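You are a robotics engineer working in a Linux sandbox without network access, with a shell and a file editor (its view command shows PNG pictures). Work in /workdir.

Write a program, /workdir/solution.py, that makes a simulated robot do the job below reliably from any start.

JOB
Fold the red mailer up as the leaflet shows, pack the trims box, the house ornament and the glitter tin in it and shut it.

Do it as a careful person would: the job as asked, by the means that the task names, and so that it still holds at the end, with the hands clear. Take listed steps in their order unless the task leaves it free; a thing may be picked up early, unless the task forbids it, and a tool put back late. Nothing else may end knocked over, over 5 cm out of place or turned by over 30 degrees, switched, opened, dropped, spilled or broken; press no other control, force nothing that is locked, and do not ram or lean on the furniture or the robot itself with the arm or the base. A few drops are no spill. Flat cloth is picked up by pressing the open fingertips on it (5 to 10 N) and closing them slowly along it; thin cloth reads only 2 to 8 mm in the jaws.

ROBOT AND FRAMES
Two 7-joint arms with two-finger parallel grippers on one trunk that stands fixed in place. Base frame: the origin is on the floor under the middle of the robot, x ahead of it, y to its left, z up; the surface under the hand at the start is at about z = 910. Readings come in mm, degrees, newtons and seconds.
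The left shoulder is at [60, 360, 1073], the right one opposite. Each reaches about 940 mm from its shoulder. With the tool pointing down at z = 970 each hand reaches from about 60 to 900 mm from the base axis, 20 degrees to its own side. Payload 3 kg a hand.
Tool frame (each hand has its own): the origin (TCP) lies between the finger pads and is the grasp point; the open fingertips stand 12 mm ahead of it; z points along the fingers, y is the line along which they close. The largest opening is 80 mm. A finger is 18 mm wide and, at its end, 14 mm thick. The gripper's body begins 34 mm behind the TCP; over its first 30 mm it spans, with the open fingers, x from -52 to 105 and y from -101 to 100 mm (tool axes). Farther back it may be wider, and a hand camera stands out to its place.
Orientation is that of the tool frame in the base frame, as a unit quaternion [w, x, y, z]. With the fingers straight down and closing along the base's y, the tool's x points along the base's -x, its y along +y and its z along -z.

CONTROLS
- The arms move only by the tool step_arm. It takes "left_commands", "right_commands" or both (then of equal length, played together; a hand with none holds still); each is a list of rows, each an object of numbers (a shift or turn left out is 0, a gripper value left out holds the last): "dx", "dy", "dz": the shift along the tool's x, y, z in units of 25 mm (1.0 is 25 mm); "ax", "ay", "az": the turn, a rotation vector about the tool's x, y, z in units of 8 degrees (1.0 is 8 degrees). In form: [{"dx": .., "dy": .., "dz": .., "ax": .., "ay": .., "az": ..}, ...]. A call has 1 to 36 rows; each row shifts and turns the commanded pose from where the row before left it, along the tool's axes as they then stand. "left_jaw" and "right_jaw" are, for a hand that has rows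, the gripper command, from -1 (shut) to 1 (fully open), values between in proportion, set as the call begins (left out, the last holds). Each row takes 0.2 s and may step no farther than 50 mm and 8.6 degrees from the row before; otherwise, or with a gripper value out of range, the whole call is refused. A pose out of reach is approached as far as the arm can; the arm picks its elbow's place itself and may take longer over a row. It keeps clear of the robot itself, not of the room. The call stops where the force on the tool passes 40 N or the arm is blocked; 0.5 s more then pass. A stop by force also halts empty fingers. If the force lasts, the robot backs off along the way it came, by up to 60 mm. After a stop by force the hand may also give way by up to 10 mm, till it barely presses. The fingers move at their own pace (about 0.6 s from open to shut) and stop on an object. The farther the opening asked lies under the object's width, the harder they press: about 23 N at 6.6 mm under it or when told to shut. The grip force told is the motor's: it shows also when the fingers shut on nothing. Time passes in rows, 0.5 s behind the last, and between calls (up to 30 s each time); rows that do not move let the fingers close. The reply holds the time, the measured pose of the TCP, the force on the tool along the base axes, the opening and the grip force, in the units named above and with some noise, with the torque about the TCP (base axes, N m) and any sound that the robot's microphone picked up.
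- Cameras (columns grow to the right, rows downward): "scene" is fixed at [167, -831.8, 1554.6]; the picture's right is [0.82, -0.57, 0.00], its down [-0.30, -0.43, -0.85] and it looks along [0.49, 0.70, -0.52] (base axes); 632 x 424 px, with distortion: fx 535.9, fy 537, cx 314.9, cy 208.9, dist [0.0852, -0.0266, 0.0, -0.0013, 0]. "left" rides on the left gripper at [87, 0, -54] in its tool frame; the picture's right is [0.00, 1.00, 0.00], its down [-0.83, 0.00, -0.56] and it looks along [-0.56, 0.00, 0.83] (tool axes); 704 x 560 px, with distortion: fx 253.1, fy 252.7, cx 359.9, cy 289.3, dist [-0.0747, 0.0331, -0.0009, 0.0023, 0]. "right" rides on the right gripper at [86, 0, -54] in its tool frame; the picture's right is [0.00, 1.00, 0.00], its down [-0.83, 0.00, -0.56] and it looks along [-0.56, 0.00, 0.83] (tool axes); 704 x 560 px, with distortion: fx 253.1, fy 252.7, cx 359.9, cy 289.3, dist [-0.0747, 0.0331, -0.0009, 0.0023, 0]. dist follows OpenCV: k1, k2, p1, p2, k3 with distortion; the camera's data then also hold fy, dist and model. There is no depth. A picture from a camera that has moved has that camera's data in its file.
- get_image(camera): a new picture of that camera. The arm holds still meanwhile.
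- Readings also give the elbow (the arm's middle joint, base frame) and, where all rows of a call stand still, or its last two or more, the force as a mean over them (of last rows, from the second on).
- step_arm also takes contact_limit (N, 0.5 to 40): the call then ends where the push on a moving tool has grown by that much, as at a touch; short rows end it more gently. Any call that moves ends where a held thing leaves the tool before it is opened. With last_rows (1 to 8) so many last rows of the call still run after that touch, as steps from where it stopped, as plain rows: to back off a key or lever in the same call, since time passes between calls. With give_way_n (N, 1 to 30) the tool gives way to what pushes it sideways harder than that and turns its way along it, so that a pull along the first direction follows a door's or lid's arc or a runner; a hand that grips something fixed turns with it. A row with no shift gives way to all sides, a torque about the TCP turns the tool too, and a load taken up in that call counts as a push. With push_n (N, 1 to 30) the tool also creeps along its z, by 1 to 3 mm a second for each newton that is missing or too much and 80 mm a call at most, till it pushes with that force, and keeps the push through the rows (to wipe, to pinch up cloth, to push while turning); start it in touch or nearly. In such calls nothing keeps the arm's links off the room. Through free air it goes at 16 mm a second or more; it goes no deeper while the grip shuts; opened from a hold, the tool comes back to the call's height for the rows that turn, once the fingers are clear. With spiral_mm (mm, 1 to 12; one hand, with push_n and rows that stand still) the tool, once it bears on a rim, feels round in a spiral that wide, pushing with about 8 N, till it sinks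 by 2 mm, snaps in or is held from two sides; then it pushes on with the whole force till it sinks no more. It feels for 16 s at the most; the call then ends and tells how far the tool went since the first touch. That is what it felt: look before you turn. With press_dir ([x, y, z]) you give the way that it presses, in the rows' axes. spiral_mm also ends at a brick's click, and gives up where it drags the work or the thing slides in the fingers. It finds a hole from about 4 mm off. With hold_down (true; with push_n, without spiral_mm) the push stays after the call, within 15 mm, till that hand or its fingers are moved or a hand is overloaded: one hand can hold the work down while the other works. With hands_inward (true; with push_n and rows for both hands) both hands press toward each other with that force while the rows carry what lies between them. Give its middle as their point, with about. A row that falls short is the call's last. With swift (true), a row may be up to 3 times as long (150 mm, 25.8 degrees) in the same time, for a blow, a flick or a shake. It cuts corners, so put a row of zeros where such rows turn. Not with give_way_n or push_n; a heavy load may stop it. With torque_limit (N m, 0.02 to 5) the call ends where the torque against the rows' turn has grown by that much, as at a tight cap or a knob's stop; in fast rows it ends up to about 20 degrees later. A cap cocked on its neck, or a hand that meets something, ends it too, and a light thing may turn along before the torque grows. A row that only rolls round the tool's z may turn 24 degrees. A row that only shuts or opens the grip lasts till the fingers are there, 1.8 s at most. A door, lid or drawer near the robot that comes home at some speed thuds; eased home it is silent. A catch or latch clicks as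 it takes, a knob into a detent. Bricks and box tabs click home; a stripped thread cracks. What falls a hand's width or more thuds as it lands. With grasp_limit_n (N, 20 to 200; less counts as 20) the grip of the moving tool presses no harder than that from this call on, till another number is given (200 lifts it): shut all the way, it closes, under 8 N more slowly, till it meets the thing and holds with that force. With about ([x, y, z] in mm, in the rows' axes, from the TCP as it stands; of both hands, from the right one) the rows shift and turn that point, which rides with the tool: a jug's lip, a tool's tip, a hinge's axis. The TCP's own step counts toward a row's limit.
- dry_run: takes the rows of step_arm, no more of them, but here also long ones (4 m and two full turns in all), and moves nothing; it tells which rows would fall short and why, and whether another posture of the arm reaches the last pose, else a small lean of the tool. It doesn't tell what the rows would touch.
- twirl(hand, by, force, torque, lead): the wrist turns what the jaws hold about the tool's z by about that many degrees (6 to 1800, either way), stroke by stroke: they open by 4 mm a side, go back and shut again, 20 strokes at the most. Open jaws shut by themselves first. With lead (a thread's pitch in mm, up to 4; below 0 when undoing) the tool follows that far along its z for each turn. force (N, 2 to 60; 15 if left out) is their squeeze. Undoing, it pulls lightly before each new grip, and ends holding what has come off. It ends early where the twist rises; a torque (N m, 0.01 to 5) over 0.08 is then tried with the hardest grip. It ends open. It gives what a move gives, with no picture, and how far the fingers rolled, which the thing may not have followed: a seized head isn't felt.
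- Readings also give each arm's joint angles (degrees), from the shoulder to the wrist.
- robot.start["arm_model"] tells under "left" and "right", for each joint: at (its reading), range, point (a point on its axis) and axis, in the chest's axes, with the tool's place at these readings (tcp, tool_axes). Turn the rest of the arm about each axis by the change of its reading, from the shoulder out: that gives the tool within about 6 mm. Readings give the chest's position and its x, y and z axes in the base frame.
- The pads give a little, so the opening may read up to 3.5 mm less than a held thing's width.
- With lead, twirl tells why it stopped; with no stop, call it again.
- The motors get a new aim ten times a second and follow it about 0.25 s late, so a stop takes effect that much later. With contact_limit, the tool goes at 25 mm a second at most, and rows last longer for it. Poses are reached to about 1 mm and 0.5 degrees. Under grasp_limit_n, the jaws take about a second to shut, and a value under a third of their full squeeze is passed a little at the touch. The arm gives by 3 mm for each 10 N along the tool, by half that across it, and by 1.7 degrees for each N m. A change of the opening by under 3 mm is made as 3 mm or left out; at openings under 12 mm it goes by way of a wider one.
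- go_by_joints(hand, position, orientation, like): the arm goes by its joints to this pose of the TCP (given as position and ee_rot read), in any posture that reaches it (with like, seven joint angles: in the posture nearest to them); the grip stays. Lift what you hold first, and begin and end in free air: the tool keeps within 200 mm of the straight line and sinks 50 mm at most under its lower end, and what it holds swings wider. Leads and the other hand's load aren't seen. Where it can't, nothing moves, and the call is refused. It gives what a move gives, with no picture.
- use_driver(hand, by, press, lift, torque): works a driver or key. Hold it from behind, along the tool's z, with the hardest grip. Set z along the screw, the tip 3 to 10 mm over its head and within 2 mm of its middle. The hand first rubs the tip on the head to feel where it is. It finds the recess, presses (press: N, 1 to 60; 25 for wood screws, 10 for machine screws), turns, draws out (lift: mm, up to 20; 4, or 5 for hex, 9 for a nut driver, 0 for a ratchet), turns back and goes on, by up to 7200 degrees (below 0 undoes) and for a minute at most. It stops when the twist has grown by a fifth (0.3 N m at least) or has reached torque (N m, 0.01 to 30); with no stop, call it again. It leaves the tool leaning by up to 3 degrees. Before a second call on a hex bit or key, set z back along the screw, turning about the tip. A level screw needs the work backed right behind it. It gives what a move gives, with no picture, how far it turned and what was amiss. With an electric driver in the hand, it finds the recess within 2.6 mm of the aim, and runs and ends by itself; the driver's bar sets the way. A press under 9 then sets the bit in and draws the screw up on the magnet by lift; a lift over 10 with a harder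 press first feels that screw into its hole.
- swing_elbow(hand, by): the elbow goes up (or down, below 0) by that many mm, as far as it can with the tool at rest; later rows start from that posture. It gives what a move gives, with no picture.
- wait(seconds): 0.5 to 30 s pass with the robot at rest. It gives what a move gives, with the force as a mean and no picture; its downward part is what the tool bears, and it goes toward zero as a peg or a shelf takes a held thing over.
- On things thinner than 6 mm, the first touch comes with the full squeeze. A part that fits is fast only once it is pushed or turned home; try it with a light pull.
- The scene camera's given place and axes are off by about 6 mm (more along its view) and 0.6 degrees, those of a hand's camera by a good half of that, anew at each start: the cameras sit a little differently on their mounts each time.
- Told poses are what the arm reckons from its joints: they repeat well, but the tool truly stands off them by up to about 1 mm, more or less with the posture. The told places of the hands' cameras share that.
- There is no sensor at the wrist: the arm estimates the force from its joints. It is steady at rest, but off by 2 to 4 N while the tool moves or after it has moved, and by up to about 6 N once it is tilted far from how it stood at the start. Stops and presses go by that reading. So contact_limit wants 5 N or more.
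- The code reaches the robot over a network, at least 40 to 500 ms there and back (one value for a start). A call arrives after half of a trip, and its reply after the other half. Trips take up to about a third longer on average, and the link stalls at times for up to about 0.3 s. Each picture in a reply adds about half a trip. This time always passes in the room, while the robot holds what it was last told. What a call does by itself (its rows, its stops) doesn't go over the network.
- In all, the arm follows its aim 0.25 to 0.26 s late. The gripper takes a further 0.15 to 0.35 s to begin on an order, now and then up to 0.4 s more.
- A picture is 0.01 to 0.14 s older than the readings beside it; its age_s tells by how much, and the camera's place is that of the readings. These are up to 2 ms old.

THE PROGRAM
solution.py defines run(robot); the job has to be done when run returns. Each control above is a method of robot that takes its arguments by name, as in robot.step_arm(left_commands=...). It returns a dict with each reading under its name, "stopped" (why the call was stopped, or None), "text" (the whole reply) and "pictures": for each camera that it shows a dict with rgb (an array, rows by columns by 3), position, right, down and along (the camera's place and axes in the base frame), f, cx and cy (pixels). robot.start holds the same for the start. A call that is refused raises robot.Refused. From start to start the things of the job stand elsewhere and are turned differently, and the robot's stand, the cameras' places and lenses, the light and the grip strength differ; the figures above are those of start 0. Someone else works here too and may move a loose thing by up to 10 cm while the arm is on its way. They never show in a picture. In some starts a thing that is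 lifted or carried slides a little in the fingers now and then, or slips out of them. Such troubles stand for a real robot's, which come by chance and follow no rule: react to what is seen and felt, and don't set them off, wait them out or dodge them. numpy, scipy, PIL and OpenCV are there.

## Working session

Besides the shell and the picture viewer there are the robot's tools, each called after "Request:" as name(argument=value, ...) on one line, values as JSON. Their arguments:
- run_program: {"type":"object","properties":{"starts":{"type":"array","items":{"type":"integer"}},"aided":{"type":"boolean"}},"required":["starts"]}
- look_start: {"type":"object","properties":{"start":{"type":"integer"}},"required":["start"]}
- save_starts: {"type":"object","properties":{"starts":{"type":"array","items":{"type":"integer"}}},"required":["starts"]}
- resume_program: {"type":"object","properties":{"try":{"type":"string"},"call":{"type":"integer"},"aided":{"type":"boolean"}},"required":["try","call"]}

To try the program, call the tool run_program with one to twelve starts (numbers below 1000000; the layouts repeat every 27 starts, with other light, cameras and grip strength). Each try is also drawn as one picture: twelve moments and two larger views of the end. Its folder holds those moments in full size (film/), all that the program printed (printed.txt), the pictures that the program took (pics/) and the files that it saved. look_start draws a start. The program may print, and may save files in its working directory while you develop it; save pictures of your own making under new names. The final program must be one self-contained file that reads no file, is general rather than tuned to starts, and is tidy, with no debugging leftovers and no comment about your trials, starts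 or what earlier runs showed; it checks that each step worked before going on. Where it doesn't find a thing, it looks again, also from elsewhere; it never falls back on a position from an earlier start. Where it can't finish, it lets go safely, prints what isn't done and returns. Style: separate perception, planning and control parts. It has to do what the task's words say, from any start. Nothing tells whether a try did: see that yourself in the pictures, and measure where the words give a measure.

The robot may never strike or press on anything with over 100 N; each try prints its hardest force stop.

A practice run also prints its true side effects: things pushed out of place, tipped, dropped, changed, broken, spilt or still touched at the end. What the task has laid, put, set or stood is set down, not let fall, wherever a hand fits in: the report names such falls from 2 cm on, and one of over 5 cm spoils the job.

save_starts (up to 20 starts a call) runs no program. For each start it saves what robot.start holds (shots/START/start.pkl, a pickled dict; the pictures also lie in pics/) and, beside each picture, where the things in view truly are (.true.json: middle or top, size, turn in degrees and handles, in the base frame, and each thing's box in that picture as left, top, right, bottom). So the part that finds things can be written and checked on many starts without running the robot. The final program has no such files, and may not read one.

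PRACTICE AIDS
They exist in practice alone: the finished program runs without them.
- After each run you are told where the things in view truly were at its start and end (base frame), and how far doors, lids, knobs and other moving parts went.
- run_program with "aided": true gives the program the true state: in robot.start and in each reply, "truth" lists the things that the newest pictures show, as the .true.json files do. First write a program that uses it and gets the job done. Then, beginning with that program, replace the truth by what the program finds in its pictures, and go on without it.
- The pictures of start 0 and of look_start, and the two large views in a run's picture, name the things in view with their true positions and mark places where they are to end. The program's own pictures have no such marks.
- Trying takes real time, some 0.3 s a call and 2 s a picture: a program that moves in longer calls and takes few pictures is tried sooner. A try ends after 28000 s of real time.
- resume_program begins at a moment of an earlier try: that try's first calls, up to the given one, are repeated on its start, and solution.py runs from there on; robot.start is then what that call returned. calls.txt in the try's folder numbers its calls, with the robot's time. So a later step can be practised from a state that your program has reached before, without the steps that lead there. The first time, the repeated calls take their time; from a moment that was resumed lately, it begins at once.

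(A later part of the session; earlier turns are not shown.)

View /workdir/view/a.png

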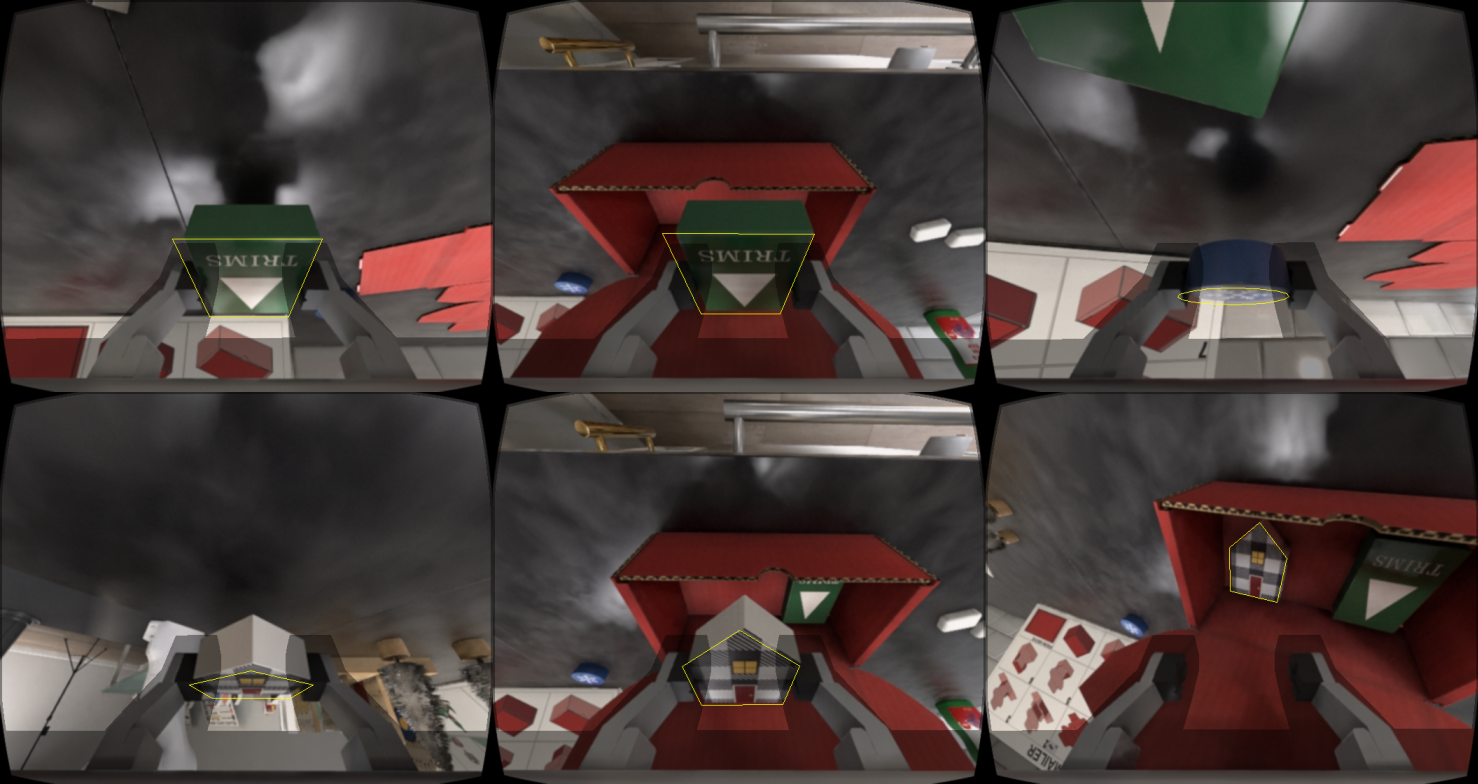

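```bash
cd /workdir; wc -l src/*.py; cat build.sh; cat dev.py; cat src/p8_run.py
```

```text
  210 src/p1_model.py
  272 src/p2_see.py
  169 src/p3_things.py
   77 src/p3_world.py
  168 src/p4_poses.py
  222 src/p4_room.py
  219 src/p5_control.py
  277 src/p6_job.py
  286 src/p7_fold.py
   23 src/p8_run.py
 1923 total
cd /workdir; cat src/p?_*.py > main.py
"""dev wrapper: logs estimates against truth, saves the job at each step"""
import sys,pickle,traceback,glob,time
sys.path.insert(0,'/workdir')
import main; from main import *
np.set_printoptions(precision=1,suppress=True,linewidth=200)
F=[]
def log(*a):
    if not F: F.append(open('log.txt','w'))
    print(*a,file=F[0],flush=True)
def where():
    f=[x for x in traceback.extract_stack() if x.filename.endswith('main.py') and x.name not in('move','go','go_both','<listcomp>','set_jaws','attempt')]
    return '>'.join(x.name for x in f[-2:])+':%d'%f[-1].lineno if f else ''
short=lambda n:''.join(w[0] for w in n.split())
class Proxy:
    def __init__(s,r,n=0): s.r=r; s.n=n; s.Refused=r.Refused; s.start=r.start; s.tr={}; s.raw=[(c,p,{k:v for k,v in r.start.items() if k!='pictures'}) for c,p in r.start.get('pictures',{}).items()]; s.last=r.start; s.all=[]; s.note(r.start)
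    def note(s,x):
        for t in x.get('truth') or []: s.tr[t['name']]={**t,'n':s.n}; s.all.append(t)
    def dry_run(s,**k):
        x=s.r.dry_run(**k); s.n+=1
        if not x['text'].startswith('every row'): log('  #%d DRY'%s.n,where(),x['text'][:230].replace('\n',' '))
        return x
    def get_image(s,**k):
        x=s.r.get_image(**k); s.n+=1; s.note(x)
        s.vlog(k['camera'],x)
        if s.raw is not None: s.raw.append((k['camera'],x['pictures'][k['camera']],{a:b for a,b in s.last.items() if a!='pictures'}))
        return x
    def vlog(s,c,x):
        with open('views.pkl','ab') as f: pickle.dump((s.n,c,{a:b for a,b in x['pictures'][c].items() if a!='rgb'},{a:b for a,b in s.last.items() if a not in('pictures','text','truth')},dict(s.job.world.state),dict(s.job.world.things),x.get('truth')),f)
    def step_arm(s,**k):
        x=s.last=s.r.step_arm(**k); s.n+=1; s.note(x); H=[h for h in SIDES if h+'_commands' in k]
        ang=' '.join(short(t['name'][11:])+'=%d'%t['now'] for t in x.get('truth') or [] if 'now' in t and 'mailer' in t['name'] and abs(t['now'])>1.5)
        heard=[l for l in x['text'].splitlines() if l.startswith('heard')]
        log('  .#%d t=%.0f'%(s.n,x['t']),where(),*['%s p%s F%s w%.1f'%(h[0],np.round(x[h+'_position']).astype(int),np.round(x[h+'_force']).astype(int),x[h+'_gripper_width']) for h in H],ang,'|',*[str(np.round(x[h+'_joint angles']).astype(int)) for h in H])
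        if x['stopped'] or heard: log('  #%d'%s.n,where(),(x['stopped'] or '')[:110],*heard)
        return x
    def __getattr__(s,name):
        def f(**k): x=s.last=getattr(s.r,name)(**k); s.n+=1; s.note(x); log('  #%d'%s.n,name,where(),x['stopped'] or '',*[str(np.round(x[h+'_joint angles']).astype(int)) for h in SIDES]); return x
        return f
def start(robot,first=0,last=99,src=None,patch=None):
    job=Job(robot); n=0
    if src:
        d=pickle.load(open('/workdir/runs/%s/job%d.pkl'%(src,first),'rb')); n=d.pop('n'); job.__dict__.update(d); job.arms.reading=robot.start
    p=job.arms.robot=Proxy(robot,n); p.job=job; p.raw=None if src else p.raw; W=World
    def report(self,tag):
        st=self.state; m=p.tr.get('red mailer'); o=[]
        for name in CREASES:
            t=p.tr.get('red mailer '+{'front':'front wall','back':'back wall','tuck':'tuck flap'}.get(name,name.replace('outer','outer wall').replace('inner','inner wall').replace('top','wall top').replace('wing','lid wing')))
            if t and p.n-t['n']<4 and (abs(t['now']-st[name])>2.5 or abs(t['now'])>15 and abs(t['now']-90)>1.5): o.append('%s=%d%+.0f'%(short(name),t['now'],st[name]-t['now']))
            elif not t and abs(st[name])>15: o.append('%s~%d'%(short(name),st[name]))
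        log(' #%d'%p.n,tag,'%.2f'%getattr(self,'share',0),np.round([st['x'],st['y'],st['yaw']]).astype(int),'err',np.array([st['x']-m['centre'][0],st['y']-m['centre'][1],wrap(st['yaw']-m['yaw'])]) if m else '',*o)
    def hook(cls,name,after):
        g=getattr(cls,name)
        def f(self,*a,**k): r=g(self,*a,**k); after(self,r,*a); return r
        setattr(cls,name,f)
    def thing(self,r,views,name):
        t=p.tr.get(name); P=self.things[name]
        log(' #%d'%p.n,name,r,np.round([*P[:2,3],yaw_of(P)]).astype(int),'err',(np.r_[P[:3,3]+[0,0,9]-t['centre'],wrap(yaw_of(P)-t['yaw'],180)],t['tilt']) if t else '', apply(inverse(self.mailer),t['centre']) if t else '')
    hook(W,'track',lambda self,r,*a:report(self,where().split(':')[0])); hook(W,'calibrate',lambda self,r,*a:report(self,'calibrate')); hook(W,'track_thing',thing)
    hook(Layout,'feel_load',lambda self,r,h,name,g:log(' #%d load'%p.n,name,(g@inverse(r))[:3,3],rotation_between(np.eye(4),g@inverse(r))))
    if patch: patch(job)
    for i,(name,step) in enumerate(job.steps()):
        if i<first: continue
        job.arms.robot=None; pickle.dump({**job.__dict__,'n':p.n},open('job%d.pkl'%i,'wb')); job.arms.robot=p
        if i>=last: break
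        log('== %d %s call %d t=%.0f'%(i,name,p.n,job.arms.reading['t']))
        try: ok=job.attempt(name,step)
        except Exception: log(traceback.format_exc()); raise
        if i==0 and p.raw: pickle.dump((p.raw,p.all),open('survey.pkl','wb')); p.raw=None
        if not ok: log('== FAILED',name); return job
    log('== END call %d t=%.0f'%(p.n,job.arms.reading['t']))
    return job

    def attempt(self, name, step):
        """Does a step, and does it again after a trouble. Tells whether it got done."""
        for _ in range(self.TRIES):
            try:
                step()
                return True
            except Trouble as trouble:
                print(f"Trying to {name}: {trouble}.")
                return False
        return False

    TRIES = 1


def run(robot):
    job = Job(robot)
    steps = job.steps()
    for index, (name, step) in enumerate(steps):
        if not job.attempt(name, step):
            print("Not done:", "; ".join(name for name, _ in steps[index:]))
            return
    print("The mailer is folded, packed and shut.")
```

```bash
cd /workdir; cat src/p7_fold.py
```

```text
class Job(Layout):
    """The leaflet's steps and the packing. Each begins and ends with the hands at their lookouts."""

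    def centre_box(self):
        """Brings the mailer, by its front wall, back to where the hands work best."""
        off = inverse(self.work_pose) @ self.world.mailer
        if np.linalg.norm(off[:2, 3]) > 15 or abs(yaw_of(off)) > 9:
            pose = self.hold_front("right", 30, 44)
            self.world.expect(self.work_pose)
            self.go("right", pose, step=10)
            self.arms.forget("right")
            self.let_go("right")
            self.look()

    def raise_front_wall(self):
        start = shift(y=-30) @ front_lift(0, 5)
        self.look()
        self.arms.take_posture("right", ELBOW_OUT)
        self.approach("left", raised(BASE_HOLD, 70), jaw=OPEN)
        self.approach("right", raised(start, 100), start, jaw=OPEN)
        self.check_place("left")
        self.hold_down("left", BASE_HOLD)
        self.go("right", front_lift(0, 5), step=8)
        self.go("right", *map(front_lift, [*range(0, 30, 3), *range(30, 141, 5)]))
        angle = self.crease("right", "front", front_lift, FRONT_FINGER, range(146, 176, 3), 148)
        self.go("right", *[front_lift(a, 3) for a in range(angle - 5, 70, -5)])
        self.arms.forget("right")
        self.go("right", shift(60, 0, 80) @ self.here("right"))
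        self.arms.ease_off("left", 80)
        self.look({"front": 84, "right front ear": -5, "left front ear": -5})
        self.require(["front"], 78, 92)
        self.work_pose = self.room.edge_pose(self.work_pose[1, 3], np.clip(560 - self.room.edge[0], 66, 110))

    def raise_back_wall(self):
        self.centre_box()
        self.lift_by_wing()
        self.hold_down("right", MIDDLE_HOLD)
        self.go("left", *[folded(("back", a)) @ wing_pinch(10) for a in (*range(58, 77, 3), *range(73, 54, -3))])
        self.arms.ease_off("right", 90)
        self.go("right", raised(FLAP_HOLD, 70), raised(FLAP_HOLD, 50))
        self.hold_down("right", FLAP_HOLD)
        self.go("left", lid_lever(55), jaw=OPEN, step=12)
        self.go("left", *map(lid_lever, sweep(58, 143, 4)))
        self.arms.ease_off("right", 120)
        self.go("right", raised(back_press(125), 100), back_press(122), jaw=0, settle=True)
        self.go("right", *map(back_press, range(126, 151, 3)))
        angle = self.crease("right", "back", back_press, FRONT_PAD, sweep(153, 168, 2.5), 148.5)
        self.go("right", *map(back_press, np.arange(angle - 4, 122, -4)), raised(back_press(125), 60),
                shift(200, 0, 100) @ back_press(125))
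        self.go("left", *map(lid_lever, range(140, 73, -6)))
        self.go("left", shift(x=70) @ self.here("left"), settle=True)
        self.look({"back": 83, "lid": 0, "right back ear": -8, "left back ear": -8})
        self.require(["back"], 76, 92)

    def lift_by_wing(self):
        """Rolls the blank up by its front wall so that the left hand can pinch a wing, and lays it
        down again with the lid raised."""
        def wing(roll, pitch, fold, *pinch):
            return tipped(roll, -END_U, pitch) @ folded(("back", fold)) @ wing_pinch(*pinch)

        def over_base(pitch):
            return shift(*apply(tipped(0, 1, pitch), (30, -3, CARD)) - (30, -3, CARD)) @ MIDDLE_HOLD

        catch, shares = wing(26, -11, 0, 0, -47, -10, 165), sweep(0, 1, 1 / 15)[1:]
        self.approach("left", backed(catch, 70), jaw=OPEN)
        grip = self.hold_front("right", 30)
        self.go("right", *[tipped(26 * k, END_U, 5 * k) @ grip for k in sweep(0.1, 1, 0.1)])
        self.go("left", catch, step=10)
        self.go_both(right=[tipped(26 - 26 * k, END_U, 5 + 5 * k) @ grip for k in shares],
                     left=[wing(26 - 26 * k, 43 * k - 11, 10 * k, 10 * k, 47 * k - 47, 15 * k - 10, 165 + 18 * k)
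                           for k in shares])
        self.shut_on_card("left")
        self.let_go("right", 50, 70)
        self.go("right", raised(over_base(32), 60), raised(over_base(32), 2), jaw=60)
        self.go_both(right=[raised(over_base(32 - 32 * k), 1) for k in shares],
                     left=[wing(0, 32 - 32 * k, 10 + 46 * k, 10) for k in shares])

    def fold_ears(self, hand):
        self.centre_box()
        self.hold_front(OTHER[hand], 72, 53.5, 24)
        self.fold_back_ear(hand, self.world.state["back"])
        self.fold_front_ear(hand, self.world.state["front"])
        self.let_go(OTHER[hand])
        ears = [f"{hand} back ear", f"{hand} front ear"]
        self.look({**dict.fromkeys(ears, 71), "back": self.world.state["back"] - 2})
        self.require(ears, 58, 100)

    def fold_back_ear(self, hand, wall):
        def beside(skew, out, off):
            way = folded(("back", wall), ("back ear", 32))[:3, :3] @ (out, 0, off)
            return shift(*way) @ back_ear_pinch(32, wall, skew)

        self.approach(hand, raised(beside(25, 65, 8), 50), beside(25, 50, 8), jaw=OPEN)
        self.go(hand, beside(25, 17, 8), beside(25, 15, -6), beside(38, 0, -6), step=10)
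        self.go(hand, back_ear_pinch(32, wall), jaw=0)
        self.shut_on_card(hand)
        self.go(hand, *[back_ear_pinch(a, np.interp(a, (32, 50), (wall, 80))) for a in sweep(38, 90, 6)])
        self.go(hand, *[shift(x=-4) @ back_ear_pinch(90, 80)] * 3, jaw=14)
        pushing = back_ear_pinch(90, 80, 27)
        self.go(hand, shift(x=-8) @ pushing, shift(x=-36) @ pushing, step=5)
        way_out = ((-28, -9, 0), (-14, -15, 1), (4, -17, 2), (14, -17, 4), (14, -30, 50))
        self.go(hand, *[shift(*offset) @ pushing for offset in way_out], step=8)
        self.arms.forget(hand)

    def fold_front_ear(self, hand, wall):
        start, end = front_ear_pinch(22, wall), front_ear_pinch(122, wall)
        self.go(hand, shift(x=45) @ backed(start, 90), backed(start, 70), jaw=60, settle=True)
        self.go(hand, start, step=15)
        self.arms.set_jaws(hand, 5.5)
        self.go(hand, *[front_ear_pinch(a, wall) for a in sweep(27, 122, 5.3)])
        self.go(hand, *[end @ shift(y=7)] * 2, jaw=14)
        self.go(hand, *[end @ shift(y=10)] * 2)
        self.go(hand, *[front_ear_pinch(a, wall) for a in sweep(122, 76, 6.6)])
        self.let_go(hand, 24)
        self.arms.forget(hand)
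        self.go(hand, shift(60, 0, 40) @ self.here(hand))

    def roll_first_side(self):
        """The right side, with both walls held upright so that their ears let the top down."""
        self.centre_box()
        grip = self.hold_front("left", 45)
        self.raise_side("right", grip, END_U)
        self.go("left", folded(("front", 90 - self.world.state["front"])) @ grip, step=3)
        self.go("right", *map(side_roll, range(68, 153, 4)))
        self.let_go("left", 20)
        self.arms.forget("left")
        self.go("left", shift(40, 0, 170) @ self.here("left"), shift(30, -40, 70) @ lid_prop(90), jaw=0)
        self.go("left", raised(lid_prop(63), 50), lid_prop(63))
        self.go("left", lid_prop(91), step=10)
        self.lock_side("right")
        self.go("left", lid_prop(86), raised(lid_prop(86), 55), shift(120, -100, 55) @ lid_prop(86))
        self.check_side("right")

    def roll_second_side(self):
        """The left side, whose ears are pressed in further first, now that the walls are stiff."""
        self.centre_box()
        grip = self.hold_front("right", 58)
        for wall in ("back", "front"):
            near = shift(x=18) @ ear_press(wall, 70)
            clear = shift(25, -15 * (wall == "back"), 45) @ near
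            if wall == "back":
                self.approach("left", clear, jaw=OPEN)
            self.go("left", clear, near, settle=True)
            self.go("left", *[ear_press(wall, a) for a in (*range(62, 163, 5), *range(155, 60, -8))], near, clear)
            self.arms.forget("left")
        self.raise_side("left", grip, 100)
        self.go("left", *map(side_roll, range(68, 153, 4)))
        self.let_go("right", 20)
        self.arms.forget("right")
        self.go("right", shift(120, 0, 40) @ self.here("right"))
        self.lock_side("left")
        self.check_side("left")

    def raise_side(self, hand, grip, pivot):
        """Rolls the mailer up for a finger to get under the side flap, which stays on the finger as
        the mailer is laid down again."""
        roll, shares = bearing(np.sqrt((pivot + 220) ** 2 - 140 ** 2), 140), sweep(0, 1, 1 / 15)[1:]
        under = side_catch(roll, -pivot, 0, 30)
        self.go(hand, make_pose(LOBBY, under), jaw=ROLL_OPENING)
        self.go(hand, shift(36, 0, 35) @ under, settle=True)
        self.go(OTHER[hand], *[tipped(roll * k, pivot) @ grip for k in sweep(0.1, 1, 0.1)])
        self.go(hand, under, step=15)
        self.go_both(**{OTHER[hand]: [tipped(roll - roll * k, pivot) @ grip for k in shares],
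                        hand: [side_catch(roll - roll * k, -pivot, 65 * k * (0.7 + 0.3 * k), 30 - 30 * k)
                               for k in shares]})

    def lock_side(self, hand):
        """Rolls the inner wall in, pinches it to the outer one and presses its tabs into the slots."""
        arms = self.arms
        self.go(hand, *map(side_roll, range(156, 237, 4)))
        for opening in (38, 28):
            self.go(hand, *[side_pinch(opening, 49, 18)] * 3, jaw=opening)
        self.go(hand, *[side_pinch(14, 46)] * 3, jaw=18)
        for _ in range(10):
            self.go(hand, *[side_pinch(11, 46)] * 4, jaw=7.5)
            if arms.opening(hand) < 10.5:
                break
            arms.set_jaws(hand, arms.opening(hand) + 5, rows=2)
        arms.clicks = 0
        for _ in range(5):
            self.go(hand, *[side_pinch(11, 42)] * 2, jaw=14)
            if arms.set_jaws(hand, 8.6) <= 9.9:
                self.press_tabs(hand)
            if arms.clicks:
                break
        arms.forget(hand)
        self.let_go(hand)

    def press_tabs(self, hand):
        """Presses on the wall's top with the palm, till the tabs have clicked and are seated."""
        z = 34.0
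        for _ in range(8):
            clicked = self.arms.clicks
            self.go(hand, *[side_pinch(11, z)] * 3)
            force = self.arms.force(hand)[2]
            if clicked and force > 27:
                break
            z -= np.clip((30 - force) / 2, -2, 6)
        self.go(hand, *[side_pinch(11, 41)] * 3)

    def check_side(self, hand):
        walls = [f"{hand} {name}" for name in ("outer", "top", "inner")]
        self.look({**dict.fromkeys([*walls, f"{hand} front ear", f"{hand} back ear"], 90), "front": 88, "back": 88})
        if not self.arms.clicks:
            raise Trouble(f"the {hand} wall's tabs didn't click home")
        self.require(walls[:1], 84, 96)

    def pack(self, name):
        arms, side = self.arms, SLOTS[name]
        if not plan_grasps(self.room_for(name), name, self.world.things[name], plain=True):
            self.park(name, self.taken_places([]))
        hand, grasp = self.pick_up(name, plain=True)
        facing = turn("z", -90 - yaw_of(grasp))
        self.carry(hand, name, grasp, self.world.mailer @ shift(20 * side, -30, 100) @ facing @ grasp)
        arms.forget(hand)
        self.check_place(hand)
        seen = self.feel_load(hand, name, grasp)
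        slide = apply(inverse(grasp), (0, 0, 9)) - apply(inverse(seen), (0, 0, 9))
        end = self.world.mailer @ slot_pose(name) @ facing @ grasp @ shift(slide[0], 0, min(slide[2], 0))
        inward = -side * self.world.mailer[:3, 0]

        def over(height, way):
            return shift(*inward * way) @ raised(end, height)

        arms.move({hand: [over(82, 12)]}, step=20, carrying=True, settle=True)
        arms.move({hand: [over(12, 8), over(2, 0), end]}, step=12, carrying=True)
        arms.move({hand: [end, end, over(0, 1.5), over(0, 1.5)]}, {hand: arms.opening(hand) + 7})
        arms.forget(hand)
        arms.move({hand: [over(25, 6), over(90, 12)]}, step=15)
        self.world.things[name] = self.world.mailer @ shift(53 * side, 3, CARD) @ facing
        if not self.world.track_thing([arms.view(hand)], name):
            raise Trouble(f"the {name} isn't seen in the box")

    def fold_wing(self, hand):
        self.look()
        self.centre_box()
        self.hold_front(OTHER[hand], 58, 52)
        start = shift(y=12) @ wing_press(0)
        self.approach(hand, shift(50, -50, 60) @ start, shift(45, 0, 20) @ start, start, jaw=OPEN)
        self.go(hand, *map(wing_press, (*range(0, 100, 6), *range(102, 175, 4), *range(168, 70, -8))),
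                shift(30, -20, 20) @ wing_press(72))
        self.arms.forget(hand)
        self.let_go(OTHER[hand])
        self.look({f"{hand} wing": 93})
        self.require([f"{hand} wing"], 86, 100)

    def shut_lid(self):
        """Folds the tuck flap, brings the lid down by it and presses the lid home."""
        self.approach("left", shift(90, 0, 90) @ TOP_HOLD, raised(TOP_HOLD, 20), jaw=70)
        start = tuck_fork(0, 0, 15)
        self.approach("right", shift(30, -40, 10) @ backed(start, 50), backed(start, 50), jaw=50)
        self.check_place("left")
        self.hold_down("left", TOP_HOLD, 22)
        self.go("right", start, step=15)
        self.go("right", *[tuck_fork(0, 6, 9)] * 4, jaw=5.5)
        self.go("right", *[tuck_fork(-11 * a / 82, a, np.interp(a, (6, 82), (9, 12))) for a in sweep(11, 82, 5.5)])
        self.go("right", *[tuck_fork(-11 * k, 42 + 40 * k, 12 * k) for k in sweep(7 / 8, 0, 1 / 8)])
        self.let_go("right", 30, 45)
        self.arms.forget("right")
        start, end = tuck_steer(-2), tuck_steer(71)
        self.go("right", shift(0, -70, 35) @ start, raised(start, 20), start, jaw=0, settle=True)
        self.go("right", *map(tuck_steer, (*range(0, 48, 2), *range(48, 72))))
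        self.go("right", shift(0, -14, 1) @ end, step=2)
        self.arms.forget("right")
        self.go("right", shift(0, -60, 15) @ end)
        self.arms.ease_off("left", 8)
        self.go("left", shift(70, 0, 30) @ self.here("left"))
        self.go("right", shift(0, -80, 90) @ end, raised(lid_press(55), 30), lid_press(55))
        self.go("right", *map(lid_press, (*range(58, 77, 3), *sweep(77, 93, 0.9))), *[lid_press(93)] * 10)
        self.go("right", raised(lid_press(93), 90), step=10)
        self.look({"lid": 91, "tuck": 88})
        self.require(["lid"], 86)

    def steps(self):
        return [("find the mailer and the things", self.survey),
                ("lay the blank out", self.lay_out),
                ("raise the front wall", self.raise_front_wall),
                ("raise the back wall", self.raise_back_wall),
                *[(f"fold the {hand} ears in", partial(self.fold_ears, hand)) for hand in ("left", "right")],
                ("roll the right wall in", self.roll_first_side),
                ("roll the left wall in", self.roll_second_side),
                *[(f"pack the {name}", partial(self.pack, name)) for name in SLOTS],
                *[(f"fold the {hand} wing", partial(self.fold_wing, hand)) for hand in ("left", "right")],
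                ("shut the lid", self.shut_lid)]
```

```bash
cd /workdir; cat src/p6_job.py
```

```text
# =================================================================================================
# The job
# =================================================================================================

OTHER = {"right": "left", "left": "right"}
SURVEY = ((0, 70, -100, 20, 240), (-40, 80, -160, 32, 230), (-40, 170, 115, -20, 250))


class Worker:
    """Looks and moves relative to the mailer. A left hand's poses are the right one's, mirrored."""

    def __init__(self, robot):
        self.arms, self.world = Arms(robot), World(910.0)
        self.room = self.work_pose = None

    def at(self, hand, pose):
        return self.world.mailer @ mirrored(pose, SIDES[hand])

    def go(self, hand, *poses, jaw=None, **options):
        self.arms.move({hand: [self.at(hand, pose) for pose in poses]},
                       None if jaw is None else {hand: jaw}, **options)

    def go_both(self, **paths):
        self.arms.move({hand: [self.at(hand, pose) for pose in poses] for hand, poses in paths.items()})

    def here(self, hand, measured=False):
        pose = self.arms.pose(hand) if measured else self.arms.aim[hand]
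        return mirrored(inverse(self.world.mailer) @ pose, SIDES[hand])

    def approach(self, hand, *poses, jaw):
        """From free air to the first pose, which the hand turns for in the lobby, and on."""
        self.go(hand, make_pose(LOBBY, poses[0]), jaw=jaw)
        self.arms.forget(hand)
        self.go(hand, *poses, settle=True)

    def retire(self, *hands, lookout=0):
        """From free air to the lookout."""
        for hand in hands:
            far = np.linalg.norm(self.here(hand)[:3, 3] - LOOKOUTS[0][:3, 3]) > 70
            self.go(hand, *[make_pose(LOBBY, self.here(hand))] * int(far), LOOKOUTS[lookout], LOOKOUTS[lookout])
            self.arms.forget(hand)
            self.arms.take_posture(hand, ELBOW_UP)

    def look(self, moved=None):
        """Brings the hands to their lookouts and measures the mailer."""
        for lookout, cameras in enumerate((SIDES, (*SIDES, "scene"))):
            self.retire(*SIDES, lookout=lookout)
            if self.world.track([self.arms.view(camera) for camera in cameras], moved or {}):
                return
        raise Trouble("the mailer isn't seen as it should be")

    def check_place(self, *hands):
        """Makes sure, just before a touch, that the mailer is still where it was measured."""
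        before = dict(self.world.state)
        found = self.world.track([self.arms.view(hand) for hand in hands], {})
        if found and np.linalg.norm(self.world.mailer[:3, 3] - mailer_pose(before)[:3, 3]) > 6:
            raise Trouble("the mailer has moved")
        self.world.state = before

    def shut_on_card(self, hand):
        if not 1.5 < self.arms.set_jaws(hand, 0) < 6:
            raise Trouble(f"the {hand} hand missed the card")

    def hold_front(self, hand, u, height=34.0, pitch=0.0):
        """Pinches the front wall. Gives the hand's pose."""
        pose = front_pinch(u, self.world.state["front"], height, pitch)
        self.approach(hand, raised(pose, 70), jaw=36)
        self.check_place(hand)
        self.go(hand, pose, settle=True)
        self.shut_on_card(hand)
        return pose

    def let_go(self, hand, opening=30.0, distance=60.0):
        self.arms.set_jaws(hand, opening, rows=3)
        self.go(hand, backed(self.here(hand), distance))

    def hold_down(self, hand, pose, force=25.0):
        self.arms.press(hand, self.at(hand, pose), force)

    def crease(self, hand, wall, pose_at, tool_point, angles, goal):
        """Presses a wall on through the angles till it is at the goal or resists. Gives the last."""
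        for angle in angles:
            self.go(hand, pose_at(angle), pose_at(angle))
            if fold_reached(self.here(hand, True), tool_point, wall) > goal or self.arms.force(hand)[2] > 20:
                break
        return angle

    def require(self, names, least, most=180):
        for name in names:
            if not least <= self.world.state[name] <= most:
                raise Trouble(f"the {name} stands at {self.world.state[name]:.0f} degrees")


class Layout(Worker):
    """Surveys the counter, moves the things about and lays the blank out at the counter's edge."""

    def overlook(self, row):
        """Both hands look at the flat blank from one of the survey's stations."""
        ahead, aside, azimuth, pitch, distance = SURVEY[row]
        x, y, z = np.clip(apply(self.world.mailer, BLANK_MIDDLE), (520, 0, 0), (640, 180, 2000))
        poses = {hand: placed((x + ahead, y - side * aside, z), downward(side * azimuth, pitch), (0, 0, distance))
                 for hand, side in SIDES.items()}
        self.arms.move({hand: [raised(self.arms.aim[hand], max(pose[2, 3] - self.arms.aim[hand][2, 3], 0) / 2),
                               pose, pose, pose] for hand, pose in poses.items()}, settle=True)
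        self.arms.trail = []
        return [self.arms.view(hand) for hand in SIDES]

    def survey(self):
        world = self.world
        first = [self.arms.view(*pair) for pair in self.arms.robot.start["pictures"].items()]
        world.state, _ = search_blank(first, world.state)
        views = [view for row in range(len(SURVEY)) for view in self.overlook(row)] + [self.arms.view("scene")]
        world.state, _ = search_blank(views, world.state)
        if not world.calibrate(views):
            raise Trouble("the flat blank wasn't found")
        edge = find_counter_edge(views + first, world.state)
        if edge is None:
            raise Trouble("the counter's edge wasn't found")
        for name in world.find_things(views, THINGS):
            views += self.seek(name)
        grid = Grid((300, 1200), (-700, 700), 8.0)
        heights = carve_heights(views + first, world.state, grid).repeat(2, 0).repeat(2, 1)
        fine = Grid(*[(start - 2, start - 2 + 4 * count) for start, count in zip(grid.corner, heights.shape)], 4.0)
        self.room = Room(fine, heights, world.state["z"], edge).without(world.things)
        self.work_pose = choose_work_pose(self.room)

    def seek(self, name):
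        """Looks for a thing from above, here and there. Gives the views."""
        views = []
        for hand, x, y in (("right", 600, -150), ("right", 720, -50), ("right", 520, -280), ("left", 620, 250)):
            self.stand_by(OTHER[hand])
            self.travel(hand, placed((x, y, self.world.state["z"] + 290), downward(180, 10)))
            views.append(self.arms.view(hand))
            if not self.world.find_things(views[-1:], [name]):
                return views
        raise Trouble(f"the {name} wasn't found")

    def stand_by(self, hand):
        self.travel(hand, placed((430, 60 - 330 * SIDES[hand], self.world.state["z"] + 280), downward(180)))

    def travel(self, hand, pose):
        """Up, over and down."""
        start, height = self.arms.aim[hand], max(self.arms.aim[hand][2, 3], pose[2, 3])
        self.arms.move({hand: [raised(start, (height - start[2, 3]) * 0.7), pose, pose]}, settle=True)
        self.arms.forget(hand)

    def look_at_blank(self):
        views = self.overlook(0)
        if not self.world.track(views, {}) or self.world.share < 0.7:
            views += self.overlook(1)
            self.world.state, _ = search_blank(views, self.world.state)
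            if not self.world.track(views, {}):
                raise Trouble("the flat blank wasn't found")
        self.world.state.update(dict.fromkeys(CREASES, 0.0))

    def room_for(self, name):
        """The room with the mailer and all other things in it."""
        others = {other: pose for other, pose in self.world.things.items() if other != name}
        return self.room.holding(others, self.world.state)

    def detours(self):
        return [apply(self.world.mailer, (u, LOBBY[1], LOBBY[2])) for u in (LOBBY[0], -LOBBY[0])]

    def pick_up(self, name, plain):
        """Takes a thing. Gives the hand and its pose in the thing's frame."""
        arms, things = self.arms, self.world.things
        for _ in range(4):
            room, planned = self.room_for(name), things[name]
            for hand, grasp in plan_grasps(room, name, planned, plain)[:12]:
                above = way_down(planned @ grasp)[0]
                route = plan_route(room, hand, arms.aim[hand], above, hand_points(GRASP_OPENING), self.detours())
                if arms.reaches({hand: route + way_down(planned @ grasp)}):
                    break
            else:
                raise OutOfReach(f"there is no room to take the {name}")
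            self.stand_by(OTHER[hand])
            arms.move({hand: [*route, above]}, {hand: GRASP_OPENING}, settle=True)
            if not self.world.track_thing([arms.view(hand)], name):
                self.seek(name)
            elif displacement(name, planned, things[name]) < 10:
                arms.move({hand: way_down(things[name] @ grasp)[1:2]}, settle=True)
                arms.move({hand: [things[name] @ grasp]}, step=8)
                if 44 < arms.set_jaws(hand, 0, rows=5) < 64:
                    arms.move({hand: [raised(arms.aim[hand], 10), way_down(arms.aim[hand])[1]]}, step=15, carrying=True)
                    return hand, grasp
                arms.set_jaws(hand, GRASP_OPENING)
                arms.move({hand: way_down(things[name] @ grasp)[::-1]})
        raise Trouble(f"the {name} could not be taken")

    def feel_load(self, hand, name, grasp):
        """The hand's pose in the frame of the thing that it holds, as its camera sees it."""
        if self.arms.opening(hand) < 44:
            raise LostGrip(f"the {name} left the fingers")
        tool = self.arms.pose(hand)
        pose, match = fit_thing([self.arms.view(hand)], self.world.state, name, tool @ inverse(grasp), (3, 6, 4, 8, 3, 8))
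        return inverse(pose) @ tool if match > GOOD_MATCH[name] - 0.1 else grasp

    def carry(self, hand, name, grasp, end):
        load = apply(inverse(grasp), thing_points(name) - (0, 0, 8))
        route = plan_route(self.room_for(name), hand, self.arms.aim[hand], end,
                           np.vstack([hand_points(50), load]), self.detours())
        self.arms.move({hand: [*route, end]}, step=25, carrying=True, settle=True)

    def taken_places(self, slide):
        """A room in which all that the slide and the folding need stands high."""
        grid = self.room.grid
        outlines = [outline for pose in slide for outline in blank_outlines(pose)]
        outlines += [apply(self.work_pose, [(-u, v0, 0), (u, v0, 0), (u, v1, 0), (-u, v1, 0)])
                     for u, v0, v1, z in WORK_SPACE if z < 30]
        return Room(grid, ndimage.binary_dilation(grid.cover(outlines), iterations=3) * 500, self.room.z, self.room.edge)

    def park(self, name, taken):
        """Sets a thing down where it is out of the way and easy to take."""
        hand, grasp = self.pick_up(name, plain=False)
        arms, things = self.arms, self.world.things
        boxed = {**self.world.state, **OPEN_BOX, "x": self.work_pose[0, 3], "y": self.work_pose[1, 3], "yaw": yaw_of(self.work_pose)}
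        later = self.room.holding({other: pose for other, pose in things.items() if other != name}, boxed)
        spots = plan_parking(self.room_for(name), later, taken, name, things[name], hand, grasp)
        spot = next((spot for spot in spots[:10] if arms.reaches({hand: way_down(spot @ grasp)})), things[name])
        self.carry(hand, name, grasp, way_down(spot @ grasp)[1])
        sunk = min(apply(inverse(self.feel_load(hand, name, grasp)) , thing_points(name)) @ (spot @ grasp)[2, :3] + (spot @ grasp)[2, 3]) - spot[2, 3]
        arms.move({hand: [raised(spot @ grasp, 1 - min(sunk, 0))] * 2}, step=8, carrying=True)
        arms.set_jaws(hand, GRASP_OPENING)
        things[name] = spot
        arms.move({hand: [*way_down(spot @ grasp)[1::-1], way_down(spot @ grasp)[0]]}, settle=True)
        arms.forget(hand)
        if not self.world.track_thing([arms.view(hand)], name):
            self.seek(name)

    def lay_out(self):
        """Clears the way and slides the blank till its front wall stands out over the edge."""
        for _ in range(12):
            off = inverse(self.work_pose) @ self.world.mailer
            if abs(off[0, 3]) < 8 and -8 < off[1, 3] < 3 and abs(yaw_of(off)) < 1.5:
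                return
            slide = plan_slide(self.room, self.world.mailer, self.work_pose)
            taken = self.taken_places(slide)
            gaps = {name: taken.clearance([pose], thing_points(name))[0] for name, pose in self.world.things.items()}
            if min(gaps.values()) < 4:
                self.park(min(gaps, key=gaps.get), taken)
            else:
                self.look_at_blank()
                self.slide(plan_slide(self.room, self.world.mailer, self.work_pose))
                self.look_at_blank()
        raise Trouble("the blank didn't get to the counter's edge")

    def slide(self, path):
        """Slides the blank along as much of the path as the hands can with one hold."""
        arms = self.arms

        def cage(poses, gap, height=0.0):
            return {hand: [raised(pose @ notch_pose(*notch, gap), height) for pose in poses]
                    for hand, notch in notches.items()}

        for count, notches in plan_strokes(self.room.holding(self.world.things), path)[:8]:
            trial = cage(path[:1], 5, 60)
            trial = {hand: trial[hand] + poses for hand, poses in cage([*path[:count:3], path[count - 1]], 0).items()}
            if arms.reaches(trial):
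                break
        else:
            raise OutOfReach("the blank can't be slid from where it lies")
        arms.move(cage(path[:1] * 3, 5, 60), dict.fromkeys(SIDES, NOTCH_OPENING), settle=True)
        self.check_place(*SIDES)
        arms.move(cage(path[:1], 5, 5), step=15, settle=True)
        arms.move(cage(path[:1], 5, -0.4), step=2)
        arms.move(cage(path[:1], 0.8, -0.4), step=3)
        arms.move(cage(path[:count], 0.8, -0.4), step=9)
        self.world.expect(path[count - 1])
        arms.move(cage([path[count - 1]], 2, 6), step=3)
        arms.trail = []
        arms.move(cage([path[count - 1]], 5, 60))


OPEN_BOX = {"front": 88, "back": 88, **{f"{side} {name}": 90 for side in SIDES
                                        for name in ("front ear", "back ear", "outer", "top", "inner")}}
```

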